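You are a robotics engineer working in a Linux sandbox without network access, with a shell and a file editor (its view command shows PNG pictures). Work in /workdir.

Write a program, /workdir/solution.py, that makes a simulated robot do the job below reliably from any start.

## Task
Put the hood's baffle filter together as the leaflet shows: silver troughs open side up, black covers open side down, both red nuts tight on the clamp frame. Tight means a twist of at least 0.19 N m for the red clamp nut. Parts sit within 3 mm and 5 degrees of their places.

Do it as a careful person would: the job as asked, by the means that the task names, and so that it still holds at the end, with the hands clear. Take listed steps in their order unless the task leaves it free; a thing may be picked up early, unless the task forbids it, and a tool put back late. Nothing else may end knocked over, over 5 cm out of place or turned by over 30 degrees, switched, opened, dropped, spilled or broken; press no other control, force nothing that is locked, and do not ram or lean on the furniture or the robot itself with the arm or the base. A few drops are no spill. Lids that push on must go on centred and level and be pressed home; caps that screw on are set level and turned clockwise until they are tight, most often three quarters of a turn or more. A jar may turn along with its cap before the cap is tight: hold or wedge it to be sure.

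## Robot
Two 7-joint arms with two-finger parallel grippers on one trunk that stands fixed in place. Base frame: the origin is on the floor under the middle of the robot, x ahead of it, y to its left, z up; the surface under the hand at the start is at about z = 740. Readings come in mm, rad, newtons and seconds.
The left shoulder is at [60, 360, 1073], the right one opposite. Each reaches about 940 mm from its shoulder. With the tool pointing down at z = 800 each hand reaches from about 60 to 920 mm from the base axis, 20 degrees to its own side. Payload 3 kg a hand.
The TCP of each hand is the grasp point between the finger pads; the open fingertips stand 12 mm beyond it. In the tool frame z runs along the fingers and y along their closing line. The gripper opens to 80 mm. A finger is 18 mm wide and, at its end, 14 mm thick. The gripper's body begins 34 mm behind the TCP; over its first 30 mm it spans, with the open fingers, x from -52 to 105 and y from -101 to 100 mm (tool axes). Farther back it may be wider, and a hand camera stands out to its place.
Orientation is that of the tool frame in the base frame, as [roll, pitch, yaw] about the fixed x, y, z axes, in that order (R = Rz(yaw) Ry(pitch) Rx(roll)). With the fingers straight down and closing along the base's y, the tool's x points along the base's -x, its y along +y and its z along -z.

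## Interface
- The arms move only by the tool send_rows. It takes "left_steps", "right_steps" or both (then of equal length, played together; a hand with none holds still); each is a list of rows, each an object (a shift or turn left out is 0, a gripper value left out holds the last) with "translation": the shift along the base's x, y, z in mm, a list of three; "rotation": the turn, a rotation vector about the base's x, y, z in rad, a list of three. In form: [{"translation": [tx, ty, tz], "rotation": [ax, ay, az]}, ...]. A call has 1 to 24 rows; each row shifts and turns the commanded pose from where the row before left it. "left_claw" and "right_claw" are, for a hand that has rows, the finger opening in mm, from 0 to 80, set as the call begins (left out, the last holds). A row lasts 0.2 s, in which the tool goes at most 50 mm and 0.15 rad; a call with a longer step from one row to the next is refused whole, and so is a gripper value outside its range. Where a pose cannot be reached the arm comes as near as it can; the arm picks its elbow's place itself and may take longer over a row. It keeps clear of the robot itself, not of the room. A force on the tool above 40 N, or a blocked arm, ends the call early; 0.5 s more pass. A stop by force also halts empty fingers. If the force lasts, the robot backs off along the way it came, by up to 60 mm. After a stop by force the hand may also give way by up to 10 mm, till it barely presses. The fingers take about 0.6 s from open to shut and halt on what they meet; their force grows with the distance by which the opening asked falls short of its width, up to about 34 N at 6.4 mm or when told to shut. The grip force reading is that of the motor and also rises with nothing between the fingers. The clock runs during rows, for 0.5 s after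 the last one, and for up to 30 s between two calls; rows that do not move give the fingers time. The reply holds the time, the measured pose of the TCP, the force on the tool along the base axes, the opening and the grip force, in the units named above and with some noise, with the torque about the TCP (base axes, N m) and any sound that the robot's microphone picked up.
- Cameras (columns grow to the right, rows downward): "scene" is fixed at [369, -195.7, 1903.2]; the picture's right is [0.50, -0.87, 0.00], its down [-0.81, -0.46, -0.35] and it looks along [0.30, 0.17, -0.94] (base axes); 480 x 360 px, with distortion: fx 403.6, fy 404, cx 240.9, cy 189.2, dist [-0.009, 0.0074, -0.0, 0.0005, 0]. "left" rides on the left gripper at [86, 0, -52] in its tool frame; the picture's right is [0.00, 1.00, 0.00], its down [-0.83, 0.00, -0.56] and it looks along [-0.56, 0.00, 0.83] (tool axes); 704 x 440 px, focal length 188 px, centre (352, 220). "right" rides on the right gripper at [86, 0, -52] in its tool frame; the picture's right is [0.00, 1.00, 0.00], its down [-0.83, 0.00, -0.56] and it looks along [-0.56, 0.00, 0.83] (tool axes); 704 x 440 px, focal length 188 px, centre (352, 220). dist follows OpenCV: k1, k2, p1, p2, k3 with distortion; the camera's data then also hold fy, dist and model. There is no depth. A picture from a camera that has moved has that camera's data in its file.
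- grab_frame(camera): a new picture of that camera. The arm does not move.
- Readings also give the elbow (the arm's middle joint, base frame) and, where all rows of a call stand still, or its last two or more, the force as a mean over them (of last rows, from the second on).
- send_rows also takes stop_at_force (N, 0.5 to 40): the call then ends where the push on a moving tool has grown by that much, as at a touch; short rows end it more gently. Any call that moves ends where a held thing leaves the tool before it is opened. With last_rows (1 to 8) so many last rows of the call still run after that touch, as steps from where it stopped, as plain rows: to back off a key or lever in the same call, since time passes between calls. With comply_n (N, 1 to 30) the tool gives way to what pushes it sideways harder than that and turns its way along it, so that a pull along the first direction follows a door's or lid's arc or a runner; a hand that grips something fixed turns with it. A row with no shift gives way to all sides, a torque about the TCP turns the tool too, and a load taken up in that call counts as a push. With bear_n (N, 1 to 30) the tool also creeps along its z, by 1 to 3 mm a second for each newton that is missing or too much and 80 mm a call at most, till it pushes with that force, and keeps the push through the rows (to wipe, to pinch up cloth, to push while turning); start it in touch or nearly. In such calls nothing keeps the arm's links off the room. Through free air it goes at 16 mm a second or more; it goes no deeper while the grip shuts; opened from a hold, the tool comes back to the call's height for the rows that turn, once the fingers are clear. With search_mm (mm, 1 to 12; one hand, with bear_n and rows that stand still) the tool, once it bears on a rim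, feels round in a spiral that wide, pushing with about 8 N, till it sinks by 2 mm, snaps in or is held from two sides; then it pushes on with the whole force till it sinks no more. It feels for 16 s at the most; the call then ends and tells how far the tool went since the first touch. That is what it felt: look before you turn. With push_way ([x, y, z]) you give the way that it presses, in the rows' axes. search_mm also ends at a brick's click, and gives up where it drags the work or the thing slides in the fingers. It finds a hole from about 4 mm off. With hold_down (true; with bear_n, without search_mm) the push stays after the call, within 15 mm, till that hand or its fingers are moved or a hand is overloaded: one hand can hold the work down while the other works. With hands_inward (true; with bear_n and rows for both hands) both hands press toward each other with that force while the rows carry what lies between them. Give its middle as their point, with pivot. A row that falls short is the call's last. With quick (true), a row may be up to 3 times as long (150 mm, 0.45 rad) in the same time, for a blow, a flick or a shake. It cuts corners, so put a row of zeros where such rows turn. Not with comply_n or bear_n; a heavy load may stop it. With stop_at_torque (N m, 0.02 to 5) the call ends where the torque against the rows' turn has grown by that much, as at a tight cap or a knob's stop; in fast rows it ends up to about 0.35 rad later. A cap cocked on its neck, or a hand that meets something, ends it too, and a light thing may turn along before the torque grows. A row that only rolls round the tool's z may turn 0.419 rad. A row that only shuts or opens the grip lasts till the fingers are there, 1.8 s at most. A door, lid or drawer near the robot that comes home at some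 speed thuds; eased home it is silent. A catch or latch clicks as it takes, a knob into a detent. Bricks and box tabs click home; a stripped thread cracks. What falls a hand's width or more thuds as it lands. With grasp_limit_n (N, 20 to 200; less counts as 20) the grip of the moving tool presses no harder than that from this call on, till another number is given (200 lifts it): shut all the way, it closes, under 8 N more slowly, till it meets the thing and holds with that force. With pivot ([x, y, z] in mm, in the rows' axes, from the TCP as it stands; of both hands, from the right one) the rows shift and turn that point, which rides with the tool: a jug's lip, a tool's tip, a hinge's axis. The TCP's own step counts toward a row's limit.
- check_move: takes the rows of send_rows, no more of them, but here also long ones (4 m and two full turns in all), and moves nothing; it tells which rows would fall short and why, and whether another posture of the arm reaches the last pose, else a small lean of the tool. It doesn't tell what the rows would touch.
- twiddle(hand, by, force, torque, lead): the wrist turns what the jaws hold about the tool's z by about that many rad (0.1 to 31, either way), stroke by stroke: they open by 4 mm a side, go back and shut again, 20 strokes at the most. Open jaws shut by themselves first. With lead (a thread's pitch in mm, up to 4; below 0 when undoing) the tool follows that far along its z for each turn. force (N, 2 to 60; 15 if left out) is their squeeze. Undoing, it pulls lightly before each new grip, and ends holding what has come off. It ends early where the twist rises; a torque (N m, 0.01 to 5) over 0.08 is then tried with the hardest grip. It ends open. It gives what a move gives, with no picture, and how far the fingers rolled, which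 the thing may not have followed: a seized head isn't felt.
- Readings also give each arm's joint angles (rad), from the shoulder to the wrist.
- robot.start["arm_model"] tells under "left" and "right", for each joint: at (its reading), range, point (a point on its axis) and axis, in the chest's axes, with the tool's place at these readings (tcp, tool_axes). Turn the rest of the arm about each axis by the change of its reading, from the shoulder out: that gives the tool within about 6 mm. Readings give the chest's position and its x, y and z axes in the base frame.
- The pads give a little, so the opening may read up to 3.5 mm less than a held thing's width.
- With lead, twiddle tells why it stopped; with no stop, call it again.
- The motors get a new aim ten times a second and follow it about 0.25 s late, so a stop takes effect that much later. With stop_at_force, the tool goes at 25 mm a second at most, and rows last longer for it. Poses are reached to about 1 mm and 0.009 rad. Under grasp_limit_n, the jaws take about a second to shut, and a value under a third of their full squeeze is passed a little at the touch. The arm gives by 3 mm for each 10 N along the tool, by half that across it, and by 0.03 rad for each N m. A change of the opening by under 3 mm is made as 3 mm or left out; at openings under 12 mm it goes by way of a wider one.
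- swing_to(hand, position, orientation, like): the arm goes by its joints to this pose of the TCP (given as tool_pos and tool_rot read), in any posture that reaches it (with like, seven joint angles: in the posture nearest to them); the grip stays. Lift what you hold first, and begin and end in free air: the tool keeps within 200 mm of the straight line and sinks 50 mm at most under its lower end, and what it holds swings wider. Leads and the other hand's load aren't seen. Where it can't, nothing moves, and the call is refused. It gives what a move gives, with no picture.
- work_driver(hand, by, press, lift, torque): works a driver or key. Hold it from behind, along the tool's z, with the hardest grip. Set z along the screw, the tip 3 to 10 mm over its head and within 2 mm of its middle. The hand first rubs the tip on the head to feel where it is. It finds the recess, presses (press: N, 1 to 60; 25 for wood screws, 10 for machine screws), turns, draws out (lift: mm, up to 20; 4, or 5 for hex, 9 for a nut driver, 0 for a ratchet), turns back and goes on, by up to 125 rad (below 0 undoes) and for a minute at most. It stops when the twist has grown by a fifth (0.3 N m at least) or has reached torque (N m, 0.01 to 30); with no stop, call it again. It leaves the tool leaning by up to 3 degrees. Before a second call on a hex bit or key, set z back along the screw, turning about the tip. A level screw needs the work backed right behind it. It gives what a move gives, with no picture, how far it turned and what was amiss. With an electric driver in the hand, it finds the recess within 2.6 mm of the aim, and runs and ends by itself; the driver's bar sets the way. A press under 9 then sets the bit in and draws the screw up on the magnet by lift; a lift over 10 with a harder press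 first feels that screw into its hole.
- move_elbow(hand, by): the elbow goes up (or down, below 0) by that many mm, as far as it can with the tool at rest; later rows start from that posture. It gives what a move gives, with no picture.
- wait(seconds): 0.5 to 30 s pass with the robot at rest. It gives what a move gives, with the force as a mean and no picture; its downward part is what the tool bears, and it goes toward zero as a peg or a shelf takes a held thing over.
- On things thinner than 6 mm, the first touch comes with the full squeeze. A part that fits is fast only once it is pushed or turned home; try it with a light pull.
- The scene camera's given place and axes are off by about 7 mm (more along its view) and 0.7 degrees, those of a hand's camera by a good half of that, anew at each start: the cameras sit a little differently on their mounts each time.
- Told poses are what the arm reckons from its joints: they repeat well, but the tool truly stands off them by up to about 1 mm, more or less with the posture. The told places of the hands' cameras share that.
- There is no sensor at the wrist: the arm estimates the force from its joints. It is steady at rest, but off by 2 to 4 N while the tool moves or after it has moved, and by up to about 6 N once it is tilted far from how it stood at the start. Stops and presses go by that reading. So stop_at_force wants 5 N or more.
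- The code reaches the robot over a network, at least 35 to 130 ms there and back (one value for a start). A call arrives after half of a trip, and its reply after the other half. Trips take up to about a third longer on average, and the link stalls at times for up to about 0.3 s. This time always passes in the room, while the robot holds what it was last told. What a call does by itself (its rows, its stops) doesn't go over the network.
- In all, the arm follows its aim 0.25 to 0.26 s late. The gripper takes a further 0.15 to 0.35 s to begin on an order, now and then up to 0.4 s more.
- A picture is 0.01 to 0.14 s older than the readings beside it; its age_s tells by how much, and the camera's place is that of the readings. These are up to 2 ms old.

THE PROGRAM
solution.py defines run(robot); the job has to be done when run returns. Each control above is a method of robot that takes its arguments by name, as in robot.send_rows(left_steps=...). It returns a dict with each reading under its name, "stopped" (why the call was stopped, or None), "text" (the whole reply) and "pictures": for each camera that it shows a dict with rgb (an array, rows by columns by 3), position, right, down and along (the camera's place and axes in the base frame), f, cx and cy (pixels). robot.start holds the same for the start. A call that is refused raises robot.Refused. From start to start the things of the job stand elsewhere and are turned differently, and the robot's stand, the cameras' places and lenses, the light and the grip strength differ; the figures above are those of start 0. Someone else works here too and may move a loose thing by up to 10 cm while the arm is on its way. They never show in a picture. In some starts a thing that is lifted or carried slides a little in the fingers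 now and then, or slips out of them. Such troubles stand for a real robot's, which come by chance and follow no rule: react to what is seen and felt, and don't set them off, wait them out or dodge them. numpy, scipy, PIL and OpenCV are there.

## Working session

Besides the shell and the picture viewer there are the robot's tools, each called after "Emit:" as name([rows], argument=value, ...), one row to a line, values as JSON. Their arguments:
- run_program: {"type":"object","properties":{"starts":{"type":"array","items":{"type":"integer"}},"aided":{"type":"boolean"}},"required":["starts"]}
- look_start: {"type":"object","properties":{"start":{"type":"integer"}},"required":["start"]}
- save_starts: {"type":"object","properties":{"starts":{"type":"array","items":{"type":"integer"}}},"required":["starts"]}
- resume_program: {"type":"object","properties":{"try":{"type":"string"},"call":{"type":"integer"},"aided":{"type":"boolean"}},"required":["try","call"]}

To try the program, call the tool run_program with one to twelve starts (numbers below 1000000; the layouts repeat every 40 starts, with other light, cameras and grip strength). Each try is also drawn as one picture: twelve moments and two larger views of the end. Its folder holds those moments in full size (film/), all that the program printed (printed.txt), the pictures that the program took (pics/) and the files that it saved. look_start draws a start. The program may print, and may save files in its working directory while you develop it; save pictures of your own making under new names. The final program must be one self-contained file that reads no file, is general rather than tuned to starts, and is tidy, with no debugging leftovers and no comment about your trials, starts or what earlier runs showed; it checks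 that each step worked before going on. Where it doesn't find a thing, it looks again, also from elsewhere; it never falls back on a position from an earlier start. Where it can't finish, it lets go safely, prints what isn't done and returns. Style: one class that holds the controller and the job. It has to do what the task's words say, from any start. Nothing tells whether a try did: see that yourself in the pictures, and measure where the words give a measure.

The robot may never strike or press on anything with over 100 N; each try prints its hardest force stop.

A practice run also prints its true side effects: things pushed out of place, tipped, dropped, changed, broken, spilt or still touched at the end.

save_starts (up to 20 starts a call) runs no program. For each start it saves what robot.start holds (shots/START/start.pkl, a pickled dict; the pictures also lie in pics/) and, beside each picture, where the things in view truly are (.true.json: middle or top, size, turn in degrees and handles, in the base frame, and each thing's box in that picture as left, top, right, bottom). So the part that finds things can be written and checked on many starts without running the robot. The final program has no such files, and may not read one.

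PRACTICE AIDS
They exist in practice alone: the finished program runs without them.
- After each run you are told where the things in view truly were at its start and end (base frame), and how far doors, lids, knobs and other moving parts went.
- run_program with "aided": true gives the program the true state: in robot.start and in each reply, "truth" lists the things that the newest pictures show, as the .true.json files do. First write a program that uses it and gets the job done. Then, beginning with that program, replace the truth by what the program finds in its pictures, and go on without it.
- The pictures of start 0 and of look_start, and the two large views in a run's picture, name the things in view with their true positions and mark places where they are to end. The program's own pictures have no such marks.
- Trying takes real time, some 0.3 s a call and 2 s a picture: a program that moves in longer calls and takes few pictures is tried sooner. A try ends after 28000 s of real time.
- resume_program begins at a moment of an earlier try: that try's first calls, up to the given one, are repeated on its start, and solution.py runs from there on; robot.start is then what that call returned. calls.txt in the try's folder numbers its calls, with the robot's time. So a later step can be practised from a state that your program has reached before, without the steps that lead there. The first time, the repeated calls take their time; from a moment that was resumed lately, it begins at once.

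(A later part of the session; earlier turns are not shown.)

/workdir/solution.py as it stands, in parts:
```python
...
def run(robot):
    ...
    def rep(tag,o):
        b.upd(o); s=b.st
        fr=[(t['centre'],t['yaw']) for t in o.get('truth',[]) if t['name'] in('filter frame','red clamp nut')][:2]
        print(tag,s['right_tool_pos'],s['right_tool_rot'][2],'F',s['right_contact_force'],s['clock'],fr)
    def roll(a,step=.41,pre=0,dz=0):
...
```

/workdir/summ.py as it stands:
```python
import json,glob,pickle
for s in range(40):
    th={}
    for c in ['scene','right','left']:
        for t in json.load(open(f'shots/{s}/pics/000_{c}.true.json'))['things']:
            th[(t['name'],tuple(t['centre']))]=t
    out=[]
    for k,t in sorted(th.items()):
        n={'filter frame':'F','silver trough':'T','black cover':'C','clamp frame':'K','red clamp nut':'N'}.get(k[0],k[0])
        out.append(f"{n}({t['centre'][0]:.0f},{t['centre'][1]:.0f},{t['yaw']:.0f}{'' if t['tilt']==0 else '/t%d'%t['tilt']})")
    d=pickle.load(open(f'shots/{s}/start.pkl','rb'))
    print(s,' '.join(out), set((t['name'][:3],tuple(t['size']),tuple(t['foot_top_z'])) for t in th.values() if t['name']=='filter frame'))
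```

View /workdir/start0/pics/000_scene.png

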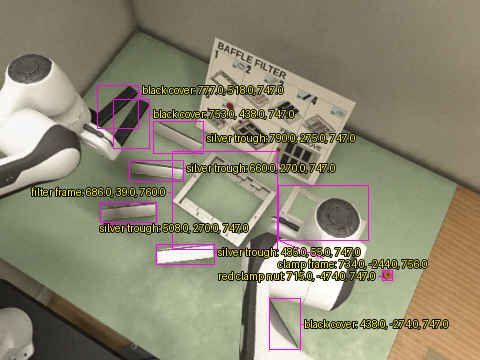

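```bash
cd /workdir; python3 summ.py | cut -c1-230; cat runs/007_start0/printed.txt | cut -c1-200; ls runs/007_start0 runs/008_start0
```

```text
0 C(438,-274,150) C(753,438,-87) C(777,518,78) K(734,-244,-90) F(686,39,84) N(541,-271,-146) N(715,-474,133) T(485,55,36) T(508,270,36) T(660,270,22) T(790,275,1) {('fil', (240.0, 200.0, 40.0), (740.0, 780.0))}
1 C(412,-409,-65) C(724,554,110) C(748,429,76) K(734,-215,-96) F(528,65,1) N(513,-246,-52) N(710,-435,169) T(399,283,145) T(596,276,24) T(713,269,-17) T(799,230,-177) {('fil', (240.0, 200.0, 40.0), (740.0, 780.0))}
2 C(500,-120,-78) C(704,496,-93) C(717,624,68) K(784,-194,-90) F(549,77,6) N(640,-446,-84) N(730,-410,-66) T(549,368,-153) T(756,98,5) T(779,349,19) T(899,344,0) {('fil', (240.0, 200.0, 40.0), (740.0, 780.0))}
3 C(469,491,85) C(510,-204,-84) C(687,573,-78) K(768,-129,-90) F(754,149,-169) N(497,-115,126) N(608,-317,-114) T(488,293,-85) T(498,74,33) T(741,372,-38) T(935,470,-72) {('fil', (240.0, 200.0, 40.0), (740.0, 780.0))}
4 C(526,-117,114) C(787,473,-107) C(803,602,-116) K(818,-193,-98) F(721,88,92) N(652,-90,177) N(858,-435,167) T(597,330,-70) T(749,328,0) T(824,330,10) T(915,288,-1) {('fil', (240.0, 200.0, 40.0), (740.0, 780.0))}
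5 C(646,311,-105) C(648,-575,-71) C(762,445,-92) K(787,-367,-83) F(632,-70,-12) N(432,-154,49) N(577,-319,-106) T(529,136,-89) T(681,156,-12) T(783,181,4) T(864,107,14) {('fil', (240.0, 200.0, 40.0), (740.0, 780.0))}
6 C(522,-266,-123) C(528,359,34) C(888,456,-178) K(739,-306,-88) F(659,-18,-96) N(534,-374,83) N(630,-521,99) T(434,55,-158) T(648,259,-5) T(737,218,16) T(824,229,0) {('fil', (240.0, 200.0, 40.0), (740.0, 780.0))}
7 C(445,-403,127) C(537,450,-98) C(684,356,-89) K(734,-294,-90) F(698,-14,102) N(462,-218,76) N(665,-462,78) T(473,236,159) T(590,237,169) T(688,235,5) T(908,304,145) {('fil', (240.0, 200.0, 40.0), (740.0, 780.0))}
8 C(442,-12,-156) C(664,491,-84) C(704,575,80) K(734,-194,-90) F(702,93,-180) N(479,-323,38) N(529,-338,-80) T(442,363,147) T(619,339,-21) T(717,326,-4) T(799,339,-8) {('fil', (240.0, 200.0, 40.0), (740.0, 780.0))}
9 baffle filter leaflet(964,-16,-91) C(495,457,70) C(516,-264,-163) C(795,371,-94) K(734,-294,-90) F(707,-22,-88) N(677,-531,-157) N(726,-499,161) T(497,166,31) T(614,227,5) T(693,231,-8) T(820,207,-2) {('fil', (240.0, 200.0, 40.0
10 C(541,-410,4) C(620,362,-98) C(718,463,105) K(790,-406,-97) F(630,25,0) N(636,-205,132) N(734,-223,137) T(469,263,103) T(608,232,2) T(714,225,-2) T(782,310,178) {('fil', (240.0, 200.0, 40.0), (740.0, 780.0))}
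11 C(568,366,-76) C(576,-289,-178) C(701,478,-96) K(767,-330,-105) F(601,-22,160) N(446,-266,85) N(511,-458,-16) T(506,255,-87) T(638,219,-5) T(725,227,-6) T(798,204,-2) {('fil', (240.0, 200.0, 40.0), (740.0, 780.0))}
12 C(572,-239,1) C(667,490,29) C(687,352,-85) K(740,-295,-82) F(710,-1,-86) N(484,-275,-156) N(557,-104,-133) T(388,55,101) T(522,338,-163) T(722,221,1) T(908,287,-105) {('fil', (240.0, 200.0, 40.0), (740.0, 780.0))}
13 C(549,-241,-114) C(811,505,74) C(878,419,-93) K(771,-231,-88) F(673,56,10) N(491,-404,91) N(574,-351,-131) T(499,266,-137) T(697,312,5) T(772,274,5) T(863,282,-7) {('fil', (240.0, 200.0, 40.0), (740.0, 780.0))}
14 C(509,-237,109) C(627,381,-103) C(744,466,-88) K(793,-298,-90) F(654,-11,163) N(746,-485,83) N(835,-521,-73) T(507,239,-121) T(699,235,-11) T(772,221,1) T(857,209,-4) {('fil', (240.0, 200.0, 40.0), (740.0, 780.0))}
15 C(516,-258,-127) C(762,642,-56) C(837,506,-89) K(755,-137,-96) F(760,170,3) N(776,28,104) N(820,-402,-26) T(504,215,37) T(693,402,7) T(779,384,2) T(846,371,-1) {('fil', (240.0, 200.0, 40.0), (740.0, 780.0))}
16 C(557,451,89) C(608,-161,13) C(748,652,-66) K(795,-169,-95) F(696,130,-94) N(480,-211,-131) N(539,-312,-32) T(523,352,-123) T(701,366,-6) T(773,364,0) T(854,257,-3) {('fil', (240.0, 200.0, 40.0), (740.0, 780.0))}
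17 C(452,-355,6) C(597,354,-91) C(691,448,107) K(731,-315,-94) F(698,0,-86) N(570,-294,-20) N(599,-514,6) T(502,86,-10) T(583,226,-2) T(688,226,13) T(793,271,-159) {('fil', (240.0, 200.0, 40.0), (740.0, 780.0))}
18 C(525,-82,-64) C(758,493,-91) C(783,585,87) K(784,-144,-90) F(643,140,21) N(635,-256,-142) N(821,-304,-31) T(550,370,-150) T(698,371,-1) T(772,371,1) T(859,302,162) {('fil', (240.0, 200.0, 40.0), (740.0, 780.0))}
19 C(561,452,-142) C(716,-469,74) C(761,410,96) K(622,-272,-93) F(655,39,-85) N(344,-205,-128) N(491,-35,159) T(443,78,-1) T(548,329,-92) T(708,273,16) T(817,149,180) {('fil', (240.0, 200.0, 40.0), (740.0, 780.0))}
20 C(480,-411,-68) C(738,530,40) C(797,400,-85) K(784,-244,-90) F(682,24,-86) N(399,-266,103) N(864,-412,-107) T(545,239,-124) T(564,370,-86) T(759,257,12) T(864,264,3) {('fil', (240.0, 200.0, 40.0), (740.0, 780.0))}
21 C(493,77,-149) C(663,587,-103) C(724,470,-100) K(753,-210,-94) F(758,73,-98) N(477,-383,-11) N(605,-98,104) T(456,288,-104) T(679,335,8) T(782,308,7) T(927,427,-169) {('fil', (240.0, 200.0, 40.0), (740.0, 780.0))}
22 C(626,-119,1) C(687,501,-91) C(748,652,-92) K(775,-182,-91) F(580,138,21) N(489,-307,120) N(560,-39,-3) T(486,354,-79) T(695,380,0) T(786,378,-2) T(887,329,-18) {('fil', (240.0, 200.0, 40.0), (740.0, 780.0))}
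23 baffle filter leaflet(1006,-82,-90) C(608,-311,-176) C(706,412,-122) C(718,302,-91) K(784,-344,-90) F(735,-58,-168) N(502,-280,168) N(607,-517,10) T(530,93,-175) T(659,168,24) T(770,177,9) T(901,295,13) {('fil', (240.0, 200.0, 
24 baffle filter leaflet(957,-85,-91) C(419,-139,-79) C(595,348,-91) C(735,471,74) K(730,-279,-86) F(686,2,-92) N(411,-211,47) N(644,-572,-120) T(403,82,-98) T(629,225,10) T(737,224,-9) T(917,199,120) {('fil', (240.0, 200.0, 40.0)
25 baffle filter leaflet(948,-19,-90) C(415,-402,144) C(508,366,-74) C(809,355,79) K(734,-294,-90) F(631,-11,7) N(577,-334,-158) N(609,-510,-122) T(561,174,-95) T(689,489,-39) T(704,208,-1) T(784,207,-15) {('fil', (240.0, 200.0, 4
26 baffle filter leaflet(953,140,-90) C(390,-214,171) C(548,569,-18) C(772,511,-97) K(854,-244,169) F(526,145,2) N(512,5,-144) N(682,-338,48) T(526,343,57) T(674,361,-6) T(747,111,-37) T(843,405,-82) {('fil', (240.0, 200.0, 40.0),
27 C(496,-212,94) C(719,438,-89) C(769,530,103) K(732,-187,-88) F(662,84,-96) N(499,-51,99) N(557,-312,64) T(427,390,-169) T(654,319,-2) T(722,321,1) T(793,312,4) {('fil', (240.0, 200.0, 40.0), (740.0, 780.0))}
28 C(499,-255,-99) C(508,469,2) C(764,394,-91) K(724,-234,-83) F(513,31,7) N(534,-153,-30) N(560,-333,-12) T(530,271,31) T(628,274,3) T(752,259,11) T(768,42,-153) {('fil', (240.0, 200.0, 40.0), (740.0, 780.0))}
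29 C(498,8,178) C(670,454,92) C(676,572,-44) K(710,-215,-96) F(752,81,-91) N(506,-304,55) N(569,-317,86) T(463,317,-41) T(540,159,101) T(590,317,11) T(767,325,6) {('fil', (240.0, 200.0, 40.0), (740.0, 780.0))}
30 C(458,-59,-99) C(632,676,-101) C(663,532,77) K(733,-160,-92) F(647,124,-176) N(498,-149,41) N(620,-358,29) T(490,392,-51) T(650,344,4) T(727,375,6) T(803,378,3) {('fil', (240.0, 200.0, 40.0), (740.0, 780.0))}
31 C(684,455,92) C(789,541,-72) C(813,-381,97) K(841,-200,-94) F(628,90,-10) N(683,-201,156) N(826,-449,-118) T(591,325,150) T(722,331,23) T(829,273,-5) T(924,286,4) {('fil', (240.0, 200.0, 40.0), (740.0, 780.0))}
32 C(462,17,18) C(675,409,86) C(745,531,125) K(671,-275,-78) F(665,30,-81) N(406,-222,-142) N(508,-474,-176) T(433,166,82) T(580,262,-10) T(721,276,3) T(858,323,-71) {('fil', (240.0, 200.0, 40.0), (740.0, 780.0))}
33 C(568,-304,-10) C(622,434,-100) C(673,361,-91) K(771,-430,5) F(689,-83,-3) N(424,-120,-150) N(461,-389,35) T(420,133,-147) T(614,180,19) T(707,186,2) T(802,202,159) {('fil', (240.0, 200.0, 40.0), (740.0, 780.0))}
34 baffle filter leaflet(953,-48,-90) C(448,-24,14) C(656,488,130) C(842,357,79) K(716,-281,-85) F(684,-10,-92) N(636,-515,30) N(700,-490,-48) T(509,308,-174) T(637,256,-20) T(730,222,5) T(809,224,2) {('fil', (240.0, 200.0, 40.0),
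35 C(496,-359,-87) C(569,655,-82) C(632,559,90) K(650,-141,-95) F(682,147,173) N(478,-78,167) N(798,-225,-36) T(506,388,-42) T(640,413,-7) T(707,408,1) T(798,413,-1) {('fil', (240.0, 200.0, 40.0), (740.0, 780.0))}
36 C(542,-325,166) C(711,501,-104) C(716,397,-92) K(826,-262,-85) F(686,36,-89) N(656,-361,74) N(754,-447,125) T(509,233,-62) T(662,272,-1) T(849,264,-1) T(913,456,174) {('fil', (240.0, 200.0, 40.0), (740.0, 780.0))}
37 C(577,-314,-12) C(714,476,45) C(722,348,-89) K(740,-343,-93) F(647,-23,-93) N(407,-161,-150) N(495,-411,54) T(405,247,165) T(583,208,56) T(724,199,-10) T(802,221,-5) {('fil', (240.0, 200.0, 40.0), (740.0, 780.0))}
38 C(511,-207,135) C(701,656,-55) C(751,550,-89) K(750,-93,-72) F(739,184,178) N(485,27,-167) N(601,-320,-65) T(491,324,8) T(646,403,-8) T(736,391,-10) T(838,405,-13) {('fil', (240.0, 200.0, 40.0), (740.0, 780.0))}
39 C(484,81,-33) C(730,452,-88) C(796,588,6) K(753,-237,121) F(736,97,89) N(535,-256,104) N(720,-473,76) T(397,302,-110) T(559,537,162) T(795,328,-8) T(913,425,-35) {('fil', (240.0, 200.0, 40.0), (740.0, 780.0))}
left go [ 450.  450. 1050.] err [-0.2 -0.3  0. ] [-2.  2.  1.] F [1.5, -0.2, 0.2] 80.0 0.0 t 1.6
right go [500.6  66.7 798. ] err [-0.2 -0.6  0.8] [-4.  2. -2.] F [-0.2, 0.0, 1.1] 20.2 0.1 t 4.3
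right go [500.6  66.7 768. ] err [ 0.3 -0.2 -0.4] [ 7.  3. -2.] F [-0.2, 0.2, 1.3] 20.2 0.1 t 5.5
right go [500.6  66.7 758. ] err [ 0.  -0.   0.2] [-1. -2.  0.] F [-0.7, -0.2, 0.8] 20.2 0.1 t 6.5
grip 0 2.4 34.4 [500.4, 67.0, 758.3] t 8.0
right go [500.6  66.7 818. ] err [-0.2  0.2 -0.2] [-1. -2. -2.] F [1.2, 0.6, -1.1] 2.4 34.2 t 9.4
right go [679.2 -22.7 811. ] err [0.1 0.  0.1] [ 2. -0. -1.] F [-2.0, -0.6, -0.6] 2.4 33.3 t 11.6
right go [679.2 -22.7 785. ] err [-0.   0.4 -0.2] [ 2. -0.  7.] F [-1.0, -0.7, 0.8] 2.4 34.4 t 12.6
right go [679.2 -22.7 779. ] err [0.1 0.3 0.7] [-4. -5. -2.] F [0.0, -0.4, 0.0] 2.4 33.9 t 13.6
right go [679.2 -22.7 773. ] err [ 0.2 -0.5 -0.5] [-1.  7. -1.] F [0.1, 0.2, 1.4] 2.4 33.7 t 14.7
right go [679.2 -22.7 767. ] err [ 0.1 -0.2 -0.2] [ 4. -0. -2.] F [0.0, -0.1, -0.1] 2.4 34.2 t 15.5
right go [679.2 -22.7 761.5] err [-0.1  0.   0.8] [-4. -3.  1.] F [-0.4, -0.1, 1.4] 2.4 34.1 t 16.4
grip 12 12.4 0.1 [679.1, -22.7, 762.3] t 17.6
right go [679.2 -22.7 831. ] err [-0.3  0.1 -0.1] [ 2.  5. -0.] F [-0.7, 0.4, -1.3] 12.4 0.0 t 18.8
grip 60 60.0 0.0 [679.1, -22.6, 830.9] t 20.5
right go [ 437.9 -273.   828. ] err [ 0.   0.  -0.5] [-0. -0.  4.] F [-1.0, 0.8, 0.1] 60.0 0.0 t 23.3
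right go [ 437.9 -273.   768. ] err [-0.6 -0.3  0.4] [ 1. -2.  2.] F [-1.0, 2.1, 0.7] 60.0 0.0 t 24.6
right go [ 437.9 -273.   758. ] err [0.6 0.4 0. ] [ 2. -3. -0.] F [0.5, 1.0, 1.1] 60.0 0.1 t 25.7
grip 0 39.4 33.6 [438.4, -272.7, 757.9] t 27.4
right go [ 437.9 -273.   828. ] err [-0.1  0.6 -0.1] [-1.  2. -8.] F [-0.8, 0.5, -1.3] 39.4 34.1 t 28.7
right go [680.  -15.  816.5] err [ 0.4 -0.1  0. ] [ 0. -3.  6.] F [-1.7, 0.4, -1.4] 39.4 34.4 t 31.6
right go [680.  -15.  788.5] err [-0.3 -0.4 -0.7] [ 0. -3. -3.] F [-1.8, -0.7, -0.3] 39.4 34.1 t 32.7
right go [680.  -15.  783.5] err [0.2 0.6 1.2] [ 2.  6. -3.] F [-1.6, -0.5, 0.1] 39.4 33.9 t 33.8
right go [680.  -15.  779.5] err [-0.  -0.3  0.5] [-1.  9.  2.] F [-1.1, 0.9, 2.4] 39.5 34.5 t 34.7
right go [680.  -15.  775.5] err [-0.3 -0.5  0.2] [ 0. -2.  2.] F [-0.5, 2.1, 3.5] 39.5 33.6 t 35.6
grip 48 48.4 0.1 [679.8, -15.3, 773.7] t 37.0
right go [680.  -15.  836.5] err [0.1 0.2 0.8] [ 2. -0.  2.] F [-1.1, 1.4, -0.5] 48.4 0.1 t 38.3
grip 40 40.4 0.0 [680.0, -14.8, 837.3] t 39.5
right go [ 733.6 -244.3  839. ] err [-0.1 -0.5 -0.5] [ 4. -4. -3.] F [-0.3, 1.7, 0.5] 40.4 0.1 t 43.0
right go [ 733.6 -244.3  779. ] err [-0.1  0.7 -1. ] [-2.  6. -2.] F [0.3, -0.2, 1.4] 40.4 0.1 t 44.2
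right go [ 733.6 -244.3  769. ] err [0.2 0.1 1. ] [ 0.  4. -2.] F [-0.5, 1.1, 1.8] 40.4 0.0 t 45.3
grip 0 11.8 33.3 [734.1, -244.2, 770.2] t 46.6
right go [ 733.6 -244.3  839. ] err [ 0.  -0.1 -0.5] [-3.  1. -2.] F [-0.4, 0.5, -2.8] 11.8 33.7 t 47.8
right go [685.5  38.7 838.5] err [ 0.1  0.1 -0.4] [ 2. -2.  9.] F [0.7, 0.1, -2.1] 11.8 34.9 t 50.4
right go [685.5  38.7 815.5] err [-0.1 -0.1 -0.3] [-1.  6. -9.] F [-1.0, 0.5, -0.5] 11.8 34.3 t 51.5
right go [685.5  38.7 811.5] err [-0.6 -0.3  0.9] [ 2. -2.  0.] F [-1.1, 1.2, -1.6] 11.8 34.0 t 52.5
right go [685.5  38.7 805.5] err [0.8 0.  2. ] [-4.  4. -2.] F [0.9, 0.7, 3.6] 11.9 33.7 t 53.5
right go [685.5  38.7 799.5] err [0.2 0.1 4. ] [ 0.  2. -1.] F [1.4, -0.7, 10.2] 12.1 33.9 t 54.6
right go [685.5  38.7 793.5] err [1.2 0.7 7.3] [ 4. -6.  0.] F [-1.6, -3.7, 23.2] 12.4 33.4 t 55.7
grip 40 40.0 0.1 [685.7, 39.1, 801.2] t 58.4
right go [685.5  38.7 863.5] err [ -0.8  -0.4 -13.5] [ -1. -14.   0.] F [-1.9, -0.4, -1.1] 40.0 0.0 t 59.6
right go [ 541. -271.  824.] err [0.  0.4 0.4] [-6.  4.  2.] F [-0.3, -0.5, -0.5] 50.0 0.1 t 62.8
right go [ 541. -271.  764.] err [-0.2 -0.5 -0.3] [0. 0. 1.] F [-0.5, 0.4, 0.8] 50.0 0.0 t 64.1
right go [ 541. -271.  754.] err [ 0.5 -0.1 -0.3] [0. 0. 1.] F [-0.6, -0.1, 0.3] 50.0 0.0 t 65.2
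grip 0 25.2 34.1 [541.5, -271.0, 753.8] t 66.9
right go [ 541. -271.  834.] err [-0.3  0.4  0.7] [ 0. -2.  1.] F [0.0, -0.2, -1.3] 25.2 33.9 t 68.2
right go [674.2 -71.7 834. ] err [ 0.1 -0.2 -0.5] [ 1. -0. -3.] F [-1.6, -0.9, 0.7] 25.0 32.5 t 70.6
right go [674.2 -71.7 802. ] err [0.3 0.3 0.2] [-2.  0.  4.] F [0.4, -1.6, 1.8] 25.0 32.9 t 71.7
right go [674.2 -71.7 798. ] err [-0.4  0.3 -0.3] [-2.  0. -5.] F [-0.2, -0.6, -0.4] 25.0 32.9 t 72.5
[ 0.15579626  0.42783639 -4.5       ] [-1.0, -1.8, 5.9]
   > fingers rolled: 17.279
   > strokes: 7
None [-0.74420374 -0.47216361 -1.        ] [3.141, -0.009, 1.454] [-0.2, 0.6, -1.3] [-0.08, 0.01, 0.06] 139.8
   > fingers rolled: 15.708
   > strokes: 6
None [-2.14420374 -1.17216361  0.4       ] [3.138, -0.009, 1.45] [0.3, 0.5, 0.5] [-0.08, 0.03, 0.01] 201.7
   > fingers rolled: 15.708
   > strokes: 6
None [-2.54420374 -2.67216361 -1.6       ] [3.126, -0.005, 1.442] [-0.8, 1.2, 0.3] [-0.17, 0.06, 0.15] 263.1
   > fingers rolled: 15.708
   > strokes: 6
None [-2.54420374 -3.77216361 -2.2       ] [3.142, 0.008, 1.426] [-0.4, 0.6, 0.4] [-0.1, -0.01, 0.06] 325.1
right go [674.2 -71.7 864. ] err [0.1 0.6 0.7] [0. 0. 0.] F [-2.3, 0.1, -1.0] 38.5 0.0 t 326.6
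runs/007_start0:
c2.pkl
c3.pkl
c4.pkl
c5.pkl
calls.txt
film
film.png
k2.pkl
k3.pkl
k4.pkl
k5.pkl
n2.pkl
n3.pkl
n4.pkl
n50.pkl
n51.pkl
n52.pkl
n53.pkl
n6.pkl
pics
printed.txt
solution.py
t0.pkl
t1.pkl
t2.pkl
t3.pkl
t4.pkl
t5.pkl

runs/008_start0:
a0.pkl
a1.pkl
a2.pkl
b0.pkl
c0.pkl
calls.txt
d11.pkl
d3.pkl
d7.pkl
film
film.png
n6.pkl
pics
printed.txt
solution.py
```

```bash
cd /workdir; cat runs/007_start0/calls.txt | cut -c1-120 | head -90; cat runs/008_start0/printed.txt | cut -c1-220; ls runs/007_start0/film
```

```text
1 1.6 s send_rows
2 4.3 s send_rows
3 5.5 s send_rows
4 6.5 s send_rows
5 6.7 s grab_frame
6 8.0 s send_rows
7 8.1 s grab_frame
8 9.4 s send_rows
9 9.5 s grab_frame
10 11.6 s send_rows
11 12.6 s send_rows
12 12.8 s grab_frame
13 13.6 s send_rows
14 14.7 s send_rows
15 15.5 s send_rows
16 16.4 s send_rows
17 16.5 s grab_frame
18 17.6 s send_rows
19 18.8 s send_rows
20 20.5 s send_rows
21 20.6 s grab_frame
22 23.3 s send_rows
23 24.6 s send_rows
24 25.7 s send_rows
25 27.4 s send_rows
26 28.7 s send_rows
27 28.9 s grab_frame
28 31.6 s send_rows
29 32.7 s send_rows
30 32.9 s grab_frame
31 33.8 s send_rows
32 34.7 s send_rows
33 35.6 s send_rows
34 35.8 s grab_frame
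35 37.0 s send_rows
36 38.3 s send_rows
37 39.5 s send_rows
38 39.7 s grab_frame
39 43.0 s send_rows
40 44.2 s send_rows
41 45.3 s send_rows
42 46.6 s send_rows
43 47.8 s send_rows
44 48.0 s grab_frame
45 50.4 s send_rows
46 51.5 s send_rows
47 51.6 s grab_frame
48 52.5 s send_rows
49 53.5 s send_rows
50 54.6 s send_rows
51 55.7 s send_rows
52 55.8 s grab_frame
53 58.4 s send_rows
54 59.6 s send_rows
55 59.8 s grab_frame
56 62.8 s send_rows
57 64.1 s send_rows
58 65.2 s send_rows
59 66.9 s send_rows
60 68.2 s send_rows
61 68.4 s grab_frame
62 70.6 s send_rows
63 71.7 s send_rows
64 72.5 s send_rows
65 72.7 s grab_frame
66 75.3 s send_rows
67 75.5 s grab_frame
68 139.8 s twiddle
69 139.9 s grab_frame
70 201.7 s twiddle
71 201.8 s grab_frame
72 263.1 s twiddle
73 263.2 s grab_frame
74 325.1 s twiddle
75 325.3 s grab_frame
76 326.6 s send_rows
77 326.7 s grab_frame
w None [674.1, -71.7, 797.7] [-3.14, 0.0, 3.035] q7 0.682 F [-0.1, -0.1, -0.6] T [0.0, 0.04, 0.15] 25.0 33.1 73.8 
wind None [674.4, -72.6, 798.6] [-3.14, 0.002, 0.869] q7 -3.077 F [-0.3, 0.5, 0.8] T [-0.09, 0.17, 0.17] 25.0 33.0 76.7 [6.109, -0.524]
press None [674.3, -71.7, 789.6] [-3.14, 0.0, 0.88] q7 -3.084 F [-1.4, -0.2, 5.4] T [-0.12, 0.07, 0.23] 25.0 32.7 79.1 [6.109, -0.524]
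first None [674.6, -72.2, 789.6] [3.14, -0.002, 1.864] q7 1.667 F [-1.0, -2.6, 5.7] T [0.04, 0.1, 0.19] 24.8 32.9 83.7 [0.873, -5.934]
back None [673.8, -72.3, 787.7] [-3.141, -0.007, 0.893] q7 -3.114 F [-0.8, 2.5, 0.1] T [-0.17, 0.02, 0.13] 35.8 0.1 88.3 [6.109, -0.524]
shut None [673.8, -72.4, 787.6] [3.141, -0.006, 0.885] q7 -3.107 F [-1.3, 1.2, 0.3] T [-0.13, -0.05, 0.1] 0.0 26.9 89.7 [6.109, -0.524]
turn0 None [674.1, -71.9, 785.3] [-3.14, 0.002, 1.855] q7 1.672 F [-0.2, -0.1, -0.6] T [0.01, 0.03, 0.2] 0.0 26.7 93.5 [0.873, -5.934]
back None [674.3, -72.1, 786.2] [3.136, -0.003, 0.897] q7 -3.11 F [0.2, 1.9, 0.0] T [-0.22, 0.08, 0.15] 36.0 0.0 97.8 [6.109, -0.524]
shut None [674.0, -72.0, 785.9] [3.137, -0.003, 0.881] q7 -3.094 F [0.7, 0.3, -0.3] T [-0.08, 0.27, 0.2] 0.0 27.0 99.2 [6.109, -0.524]
turn1 None [673.6, -72.1, 784.8] [3.14, -0.002, 1.859] q7 1.674 F [-0.4, 1.8, 0.2] T [-0.15, 0.06, 0.02] 0.0 26.4 102.5 [0.873, -5.934]
back None [673.3, -71.8, 784.5] [-3.141, -0.005, 0.896] q7 -3.103 F [-1.7, 1.0, -0.4] T [-0.12, -0.05, -0.02] 36.0 0.1 106.9 [6.109, -0.524]
shut None [673.8, -72.5, 784.6] [-3.141, -0.005, 0.888] q7 -3.098 F [-0.8, 2.2, -0.4] T [-0.3, 0.06, 0.0] 0.0 26.8 108.4 [6.109, -0.524]
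   > stopped in row 3 (right hand): the torque grew by the amount asked; the commanded pose is now the measured one
turn2 stopped in row 3 (right hand): the torque grew by the amount asked; the commanded pose is now the measured one [673.3, -71.5, 783.6] [-3.14, 0.0, -0.045] q7 -2.229 F [-0.9, 2.3, -0.6] T [-0.22, -0.04, 0.17] 0.0 26.
w None [673.2, -71.8, 783.2] [-3.138, -0.002, -0.045] q7 -2.229 F [-0.6, 2.8, -1.0] T [-0.29, 0.01, 0.16] 0.0 26.2 111.2 [5.236, -1.571]
back None [673.7, -72.0, 783.3] [3.141, -0.005, 0.957] q7 -3.17 F [-1.2, 0.5, -0.3] T [0.09, 0.02, 0.13] 36.0 0.1 113.5 [6.109, -0.524]
shut None [673.8, -72.1, 783.4] [-3.141, -0.004, 0.95] q7 -3.166 F [-1.3, 0.0, -0.2] T [0.12, 0.0, 0.15] 0.0 26.6 114.9 [6.109, -0.524]
t None [673.8, -72.1, 783.3] [-3.141, -0.004, 0.904] q7 -3.122 F [-0.7, 0.2, 1.1] T [-0.03, 0.09, 0.16] 0.0 26.7 116.2 [6.109, -0.524]
t None [673.8, -72.3, 783.2] [-3.141, -0.003, 0.854] q7 -3.075 F [-0.8, 0.6, 0.7] T [-0.08, -0.04, 0.13] 0.0 26.1 117.4 [6.109, -0.698]
t None [673.6, -71.9, 784.2] [3.141, -0.004, 0.806] q7 -3.03 F [-0.3, 0.6, 0.5] T [-0.11, 0.05, 0.04] 0.0 27.0 118.7 [5.934, -0.698]
t None [673.7, -71.9, 784.1] [3.141, -0.003, 0.749] q7 -2.976 F [0.4, 0.2, 1.1] T [-0.1, 0.16, 0.01] 0.0 26.5 119.9 [5.934, -0.698]
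t None [673.7, -72.0, 784.1] [3.141, -0.004, 0.702] q7 -2.932 F [-0.1, 2.2, -0.7] T [-0.25, 0.11, 0.1] 0.0 26.6 121.3 [5.934, -0.698]
t None [673.7, -72.1, 784.0] [-3.142, -0.004, 0.653] q7 -2.887 F [-0.6, 1.3, 0.5] T [-0.19, 0.14, 0.06] 0.0 26.6 122.6 [5.934, -0.873]
t None [673.6, -72.1, 783.8] [-3.142, -0.003, 0.602] q7 -2.84 F [-0.2, 0.3, 0.1] T [-0.07, 0.08, 0.15] 0.0 26.7 123.8 [5.76, -0.873]
t None [673.6, -72.2, 783.7] [3.141, -0.004, 0.555] q7 -2.796 F [-0.5, 0.9, 0.1] T [-0.19, -0.02, 0.18] 0.0 26.3 125.1 [5.76, -0.873]
t None [673.4, -71.6, 783.8] [-3.142, -0.002, 0.504] q7 -2.738 F [-0.9, 0.6, 0.8] T [-0.03, 0.03, 0.05] 0.0 26.1 126.5 [5.76, -1.047]
t None [673.3, -72.1, 783.3] [-3.14, -0.002, 0.456] q7 -2.695 F [-0.2, 0.8, 1.0] T [-0.15, 0.09, 0.06] 0.0 26.5 127.8 [5.585, -1.047]
t None [673.4, -72.0, 783.3] [-3.14, -0.002, 0.405] q7 -2.646 F [-1.5, 0.1, 0.7] T [-0.11, -0.03, 0.01] 0.0 25.7 129.1 [5.585, -1.047]
t None [673.4, -72.1, 783.3] [-3.14, -0.002, 0.355] q7 -2.599 F [-0.6, 0.3, -0.2] T [-0.11, 0.0, 0.14] 0.0 26.2 130.3 [5.585, -1.047]
open None [673.4, -72.2, 783.2] [-3.14, -0.002, 0.355] q7 -2.599 F [-0.7, 0.3, -0.1] T [-0.1, -0.03, 0.13] 40.0 0.0 132.0 [5.585, -1.047]
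right go [673.4 -72.2 853.2] err [-0.5  0.5  0. ] [0. 0. 0.] F [-0.3, 0.1, 0.7] 40.0 0.1 t 133.2
00_0s.png
01_12s.png
02_18s.png
03_29s.png
04_40s.png
05_45s.png
06_56s.png
07_63s.png
08_75s.png
09_202s.png
10_263s.png
11_327s.png
```

```bash
cd /workdir; cat > base2.py <<'EOF'
import numpy as np, cv2, pickle, json
from scipy.spatial.transform import Rotation as Rot
def Rz(a): return Rot.from_euler('z',a).as_matrix()
def Ry(a): return Rot.from_euler('y',a).as_matrix()
def Rx(a): return Rot.from_euler('x',a).as_matrix()
DOWN=np.diag([-1.,1,-1]); rad=np.radians
class B:
    def __init__(s,robot):
        s.r=robot; s.st=dict(robot.start); s.aim={h:s.pose(h) for h in('left','right')}
    def pose(s,h):
        return np.array(s.st[h+'_tool_pos']),Rot.from_euler('xyz',s.st[h+'_tool_rot']).as_matrix()
    def upd(s,o):
        s.st={**s.st,**o}
        for l in o['text'].split('\n'):
            if not l.startswith(('left_','right_','chest','clock','right joints','left joints')): print('   >',l)
        return o
    def rows(s,h,rows,claw=None,**kw):
        for i in range(0,len(rows),24):
            a={h+'_steps':[{'translation':list(map(float,t)),'rotation':list(map(float,r))} for t,r in rows[i:i+24]],**kw}
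            if claw is not None: a[h+'_claw']=claw
            o=s.upd(s.r.send_rows(**a))
            p,R=s.aim[h]
            for t,r in rows[i:i+24]: p=p+t; R=Rot.from_rotvec(r).as_matrix()@R
            s.aim[h]=(p,R)
            if o['stopped']: s.aim[h]=s.pose(h); break
        return o
    def go(s,h,p,R=None,step=45,rs=0.14,claw=None,**kw):
        p0,R0=s.aim[h]
        if R is None: R=R0
        p=np.array(p,float); rv=Rot.from_matrix(R@R0.T).as_rotvec()
        D=np.linalg.norm(p-p0); A=np.linalg.norm(rv)
        last=min(1,4/max(D,1e-6),0.03/max(A,1e-6))
        n=max(1,int(np.ceil(max(D/step,A/rs)))); fr=[1/n]*n
        if last<.6 and step>10:
            n=max(1,int(np.ceil(max(D/step,A/rs)*(1-last)))); fr=[(1-last)/n]*n+[last]
        o=s.rows(h,[((p-p0)*f,rv*f) for f in fr],claw,**kw)
        p1,R1=s.pose(h)
        print(h,'go',p.round(1),'err',(p1-p).round(1),(1000*Rot.from_matrix(R1@R.T).as_rotvec()).round(),'F',s.st[h+'_contact_force'],s.st[h+'_opening'],s.st[h+'_grip_force'],'t',s.st['clock'])
        return o
    def grip(s,h,w,**kw):
        s.upd(s.r.send_rows(**{h+'_steps':[{}],h+'_claw':w},**kw))
        print('grip',w,s.st[h+'_opening'],s.st[h+'_grip_force'],s.st[h+'_tool_pos'],'t',s.st['clock'])
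    def shot(s,h,name):
        o=s.r.grab_frame(camera=h); s.st={**s.st,**o}
        pic=o['pictures'][h]
        pickle.dump({'pic':pic,'st':{k:v for k,v in s.st.items() if k not in('pictures',)}},open(name+'.pkl','wb'))
        return pic
    def truth(s,*names):
        print('   T',[(t['name'][-5:],t['centre'],t['yaw'],t['tilt']) for t in s.st.get('truth',[]) if t['name'] in names])
EOF
cat base2.py > solution.py; cat >> solution.py <<'EOF'
def run(robot):
    b=B(robot); h='right'; Z=np.array([0,0,1.])
    N=('filter frame','clamp frame','red clamp nut')
    R=Rz(rad(-90))@DOWN
    b.go(h,[733.6,-244.3,839],R,claw=40); b.go(h,[733.6,-244.3,769]); b.grip(h,0); z0=b.pose(h)[0][2]
    b.go(h,[733.6,-244.3,839]); b.shot(h,'k0')
    R=Rz(rad(84.18-180))@DOWN
    b.go(h,[685.5,38.7,830],R); b.go(h,[685.5,38.7,815]); b.shot(h,'k1'); b.truth(*N)
    for z in (811,808,805,802,799,796,794):
        b.go(h,[685.5,38.7,z]); b.shot(h,'k%d'%z); b.truth(*N)
        if b.st[h+'_contact_force'][2]>8: break
    b.grip(h,40); b.go(h,[685.5,38.7,870]); b.shot(h,'k2'); b.truth(*N)
    b.go(h,[541,-271,830],Rz(rad(30))@DOWN,claw=50); b.go(h,[541,-271,754]); b.grip(h,0)
    b.go(h,[541,-271,834]); b.shot(h,'n0')
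    b.go(h,[674.2,-71.7,834]); b.go(h,[674.2,-71.7,800]); b.shot(h,'n1'); b.truth(*N)
EOF
```

```text
(no output)
```

Emit:
run_program(starts=[0], aided=true)

```text
start 0: the program ran to its end; ended at 33 s after 33 calls; force stops 0; side effects: baffle knob is still touched; picture: runs/011_start0/film.png
truly, at the start (base frame, mm): filter frame middle [686.0, 39.0, 760.0], turned 84.0 degrees; silver trough middle [508.0, 270.0, 747.0], turned 36.0 degrees; silver trough middle [485.0, 55.0, 747.0], turned 36.0 degrees; silver trough middle [660.0, 270.0, 747.0], turned 22.0 degrees; silver trough middle [790.0, 275.0, 747.0], turned 1.0 degrees; black cover middle [753.0, 438.0, 747.0], turned -87.0 degrees; black cover middle [777.0, 518.0, 747.0], turned 78.0 degrees; black cover middle [438.0, -274.0, 747.0], turned 150.0 degrees; clamp frame middle [734.0, -244.0, 756.0], turned -90.0 degrees; red clamp nut middle [541.0, -271.0, 747.0], turned -146.0 degrees; red clamp nut middle [715.0, -474.0, 747.0], turned 133.0 degrees
truly, at the end (base frame, mm): filter frame middle [686.0, 39.0, 760.0], turned 84.0 degrees; silver trough middle [508.0, 270.0, 747.0], turned 36.0 degrees; silver trough middle [485.0, 55.0, 747.0], turned 36.0 degrees; silver trough middle [660.0, 270.0, 747.0], turned 22.0 degrees; silver trough middle [790.0, 275.0, 747.0], turned 1.0 degrees; black cover middle [753.0, 438.0, 747.0], turned -87.0 degrees; black cover middle [777.0, 518.0, 747.0], turned 78.0 degrees; black cover middle [438.0, -274.0, 747.0], turned 150.0 degrees; clamp frame middle [686.0, 40.0, 781.0], turned -96.0 degrees; red clamp nut middle [674.0, -71.0, 794.0], turned -123.0 degrees; red clamp nut middle [715.0, -474.0, 747.0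], turned 133.0 degrees; baffle filter leaflet middle [950.0, 36.0, 873.0], turned -90.0 degrees
nut', [715.0, -474.0, 747.0], 133.0, 0)]
right go [685.5  38.7 805. ] err [ 0.2  0.1 -0.3] [-2. -1.  6.] F [-0.2, -1.0, -2.5] 11.8 33.4 t 13.6
   T [('frame', [686.0, 39.0, 760.0], 84.0, 0), ('frame', [686.0, 39.0, 792.0], -96.0, 0), ('p nut', [541.0, -271.0, 747.0], -146.0, 0), ('p nut', [715.0, -474.0, 747.0], 133.0, 0)]
right go [685.5  38.7 802. ] err [0.5 0.2 0.1] [-2. -1.  6.] F [0.2, -0.3, -1.3] 11.8 34.0 t 14.6
   T [('frame', [686.0, 39.0, 760.0], 84.0, 0), ('frame', [686.0, 40.0, 789.0], -96.0, 0), ('p nut', [541.0, -271.0, 747.0], -146.0, 0), ('p nut', [715.0, -474.0, 747.0], 133.0, 0)]
right go [685.5  38.7 799. ] err [ 0.4  0.2 -0.8] [-2. -1.  6.] F [-0.1, 0.2, -2.2] 11.8 34.0 t 15.6
   T [('frame', [686.0, 39.0, 760.0], 84.0, 0), ('frame', [686.0, 40.0, 785.0], -96.0, 0), ('p nut', [541.0, -271.0, 747.0], -146.0, 0), ('p nut', [715.0, -474.0, 747.0], 133.0, 0)]
right go [685.5  38.7 796. ] err [ 0.3  0.2 -0.6] [-2. -1.  6.] F [0.0, 0.0, -3.1] 11.8 34.0 t 16.6
   T [('frame', [686.0, 39.0, 760.0], 84.0, 0), ('frame', [686.0, 39.0, 783.0], -96.0, 0), ('p nut', [541.0, -271.0, 747.0], -146.0, 0), ('p nut', [715.0, -474.0, 747.0], 133.0, 0)]
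right go [685.5  38.7 794. ] err [0.4 0.3 0.4] [-0. -1. -3.] F [0.6, 0.4, 1.1] 11.8 33.6 t 17.7
   T [('frame', [686.0, 39.0, 760.0], 84.0, 0), ('frame', [686.0, 40.0, 781.0], -96.0, 0), ('p nut', [541.0, -271.0, 747.0], -146.0, 0), ('p nut', [715.0, -474.0, 747.0], 133.0, 0)]
grip 40 39.8 0.0 [685.7, 39.1, 794.4] t 19.1
right go [685.5  38.7 870. ] err [ 0.6  0.4 -0.5] [-0. -1. -3.] F [0.0, 0.1, -0.3] 39.8 0.1 t 20.4
   T [('frame', [686.0, 39.0, 760.0], 84.0, 0), ('frame', [686.0, 40.0, 781.0], -96.0, 0), ('p nut', [541.0, -271.0, 747.0], -146.0, 0), ('p nut', [715.0, -474.0, 747.0], 133.0, 0)]
right go [ 541. -271.  830.] err [ 0.8  0.5 -0.6] [ 4.  0. -2.] F [-0.5, 1.9, 0.7] 49.8 0.0 t 24.6
right go [ 541. -271.  754.] err [ 0.2  0.7 -0.8] [ 3.  2. -4.] F [0.1, 1.1, 1.6] 49.8 0.1 t 25.9
grip 0 25.1 33.6 [541.3, -270.3, 753.3] t 27.6
right go [ 541. -271.  834.] err [ 1.   0.3 -0.8] [ 1.  1. -4.] F [0.0, 0.9, -0.7] 25.1 34.1 t 28.9
right go [674.2 -71.7 834. ] err [ 0.   0.9 -1.2] [ 1.  1. -2.] F [0.5, -1.3, -0.1] 25.2 33.9 t 31.2
right go [674.2 -71.7 800. ] err [ 0.5  1.4 -0.3] [-0. -0. -4.] F [-0.2, 0.1, 0.5] 25.2 34.3 t 32.2
   T [('frame', [686.0, 39.0, 760.0], 84.0, 0), ('frame', [686.0, 40.0, 781.0], -96.0, 0), ('p nut', [674.0, -70.0, 794.0], -123.0, 0), ('p nut', [715.0, -474.0, 747.0], 133.0, 0)]
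```

```bash
cd /workdir; cat base2.py > solution.py; cat >> solution.py <<'EOF'
def run(robot):
    b=B(robot); h='right'; Z=np.array([0,0,1.]); O=np.zeros(3)
    def rep(tag):
        s=b.st
        print(tag,s['right_tool_pos'],'q7',s['right_joint angles'][6],'F',s['right_contact_force'],'T',s['right_wrist_torque'],s['right_opening'],s['clock'],[(t['name'][-4:],t['centre'],t['yaw'],t['tilt']) for t in s.get('truth',[]) if t['name'] in('filter frame','red clamp nut') and t['centre'][1]>-200])
    def roll(a,step=.41,dz=0):
        n=int(np.ceil(abs(a)/step)); return [(Z*dz/n,-Z*a/n)]*n
    q=b.st['right_joint angles'][6]
    b.rows(h,roll(-3.2-q)); rep('wind')
    b.go(h,[674.2,-71.7,799]); b.shot(h,'a0'); rep('above')
    b.rows(h,[(O,O)]*8,bear_n=5); rep('press'); b.shot(h,'a1')
    for k in range(14):
        b.rows(h,roll(5.2),bear_n=5); b.shot(h,'b%d'%k); rep('turn%d'%k)
        b.grip(h,38)
        b.aim[h]=b.pose(h)
        b.rows(h,roll(-5.2)+[(O,O)]); rep('back')
        z=b.pose(h)[0][2]
        b.go(h,[674.2,-71.7,z]); b.grip(h,0)
        if b.st['right_opening']<20: break
EOF
```

```text
(no output)
```

Emit:
resume_program(try="011_start0", call=33, aided=true)

```text
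start 0: the program ran to its end; ended at 131 s after 59 calls; force stops 7, the hardest at 46 N; side effects: baffle knob is still touched; picture: runs/012_start0/film.png
truly, at the start (base frame, mm): filter frame middle [686.0, 39.0, 760.0], turned 84.0 degrees; silver trough middle [508.0, 270.0, 747.0], turned 36.0 degrees; silver trough middle [485.0, 55.0, 747.0], turned 36.0 degrees; silver trough middle [660.0, 270.0, 747.0], turned 22.0 degrees; silver trough middle [790.0, 275.0, 747.0], turned 1.0 degrees; black cover middle [753.0, 438.0, 747.0], turned -87.0 degrees; black cover middle [777.0, 518.0, 747.0], turned 78.0 degrees; black cover middle [438.0, -274.0, 747.0], turned 150.0 degrees; clamp frame middle [734.0, -244.0, 756.0], turned -90.0 degrees; red clamp nut middle [541.0, -271.0, 747.0], turned -146.0 degrees; red clamp nut middle [715.0, -474.0, 747.0], turned 133.0 degrees
truly, at the end (base frame, mm): filter frame middle [719.0, 11.0, 760.0], turned 69.0 degrees; silver trough middle [508.0, 270.0, 747.0], turned 36.0 degrees; silver trough middle [485.0, 55.0, 747.0], turned 36.0 degrees; silver trough middle [660.0, 270.0, 747.0], turned 22.0 degrees; silver trough middle [790.0, 275.0, 747.0], turned 1.0 degrees; black cover middle [753.0, 438.0, 747.0], turned -87.0 degrees; black cover middle [777.0, 518.0, 747.0], turned 78.0 degrees; black cover middle [438.0, -274.0, 747.0], turned 150.0 degrees; clamp frame middle [719.0, 12.0, 781.0], turned -111.0 degrees; red clamp nut middle [680.0, -93.0, 776.0], turned 43.0 degrees; red clamp nut middle [715.0, -474.0, 747.0], turned 133.0 degrees; baffle filter leaflet middle [960.0, 34.0, 873.0], turned -91.0 degrees
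2.2, 0.8, 1.9] T [0.02, 0.1, 0.13] 24.7 101.4 [('rame', [695.0, 34.0, 760.0], 77.0, 0), (' nut', [671.0, -74.0, 778.0], -71.0, 0)]
   > stops so far: 5, the hardest at 46 N
grip 38 37.6 0.2 [673.0, -70.1, 780.6] t 102.7
   > stops so far: 5, the hardest at 46 N
back [672.8, -70.2, 780.2] q7 -2.569 F [-1.7, -0.4, -0.7] T [0.02, -0.1, 0.07] 37.7 106.1 [('rame', [695.0, 34.0, 760.0], 77.0, 0), (' nut', [670.0, -74.0, 778.0], -71.0, 0)]
   > stops so far: 5, the hardest at 46 N
right go [674.2 -71.7 780.2] err [-0.3 -0.7  0.3] [ 3. -2.  1.] F [-1.8, 0.1, -1.1] 37.7 0.1 t 107.0
   > stops so far: 5, the hardest at 46 N
grip 0 24.8 34.1 [673.9, -72.9, 780.6] t 108.3
   > stops so far: 6, the hardest at 46 N
   > stopped in row 13 (right hand): the force on the tool passed its limit at 40 N (the readings are from after the stop); the commanded pose is now the measured one
turn7 [673.3, -72.9, 780.5] q7 2.075 F [0.0, 1.6, 0.4] T [-0.11, 0.07, 0.13] 24.6 112.9 [('rame', [715.0, 25.0, 760.0], 67.0, 0), (' nut', [671.0, -77.0, 777.0], -12.0, 0)]
   > stops so far: 6, the hardest at 46 N
grip 38 37.6 0.1 [673.2, -73.1, 780.5] t 114.1
   > stops so far: 6, the hardest at 46 N
back [673.5, -72.8, 780.5] q7 -2.529 F [1.5, 0.5, 0.3] T [0.02, 0.4, 0.07] 37.6 117.5 [('rame', [715.0, 25.0, 760.0], 67.0, 0), (' nut', [671.0, -77.0, 777.0], -11.0, 0)]
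   > stops so far: 6, the hardest at 46 N
right go [674.2 -71.7 780.5] err [-0.2  0.5  0. ] [-2. -4. -2.] F [1.6, -0.2, 0.3] 37.6 0.1 t 118.4
   > stops so far: 6, the hardest at 46 N
grip 0 24.7 33.8 [674.4, -72.1, 780.4] t 119.6
   > stops so far: 6, the hardest at 46 N
turn8 [675.4, -71.9, 780.4] q7 2.096 F [0.6, 0.8, 3.6] T [-0.12, 0.15, 0.05] 24.7 123.9 [('rame', [722.0, 26.0, 760.0], 64.0, 0), (' nut', [674.0, -74.0, 776.0], 47.0, 0)]
   > stops so far: 6, the hardest at 46 N
grip 38 37.7 0.1 [675.3, -71.9, 780.4] t 125.8
   > stops so far: 7, the hardest at 46 N
   > stopped in row 12 (right hand): the force on the tool passed its limit at 40 N (the readings are from after the stop); the commanded pose is now the measured one
back [674.3, -71.7, 780.5] q7 -1.485 F [-1.6, 0.6, 0.7] T [-0.07, 0.06, 0.05] 37.6 128.7 [('rame', [714.0, 11.0, 760.0], 68.0, 0), (' nut', [671.0, -91.0, 776.0], 56.0, 0)]
   > stops so far: 7, the hardest at 46 N
right go [674.2 -71.7 780.5] err [ 0.4 -0.1  0. ] [ 0. -0. -3.] F [-1.4, 0.6, -0.4] 37.7 0.5 t 129.7
   > stops so far: 7, the hardest at 46 N
grip 0 0.0 26.8 [674.5, -71.4, 780.7] t 131.0
```

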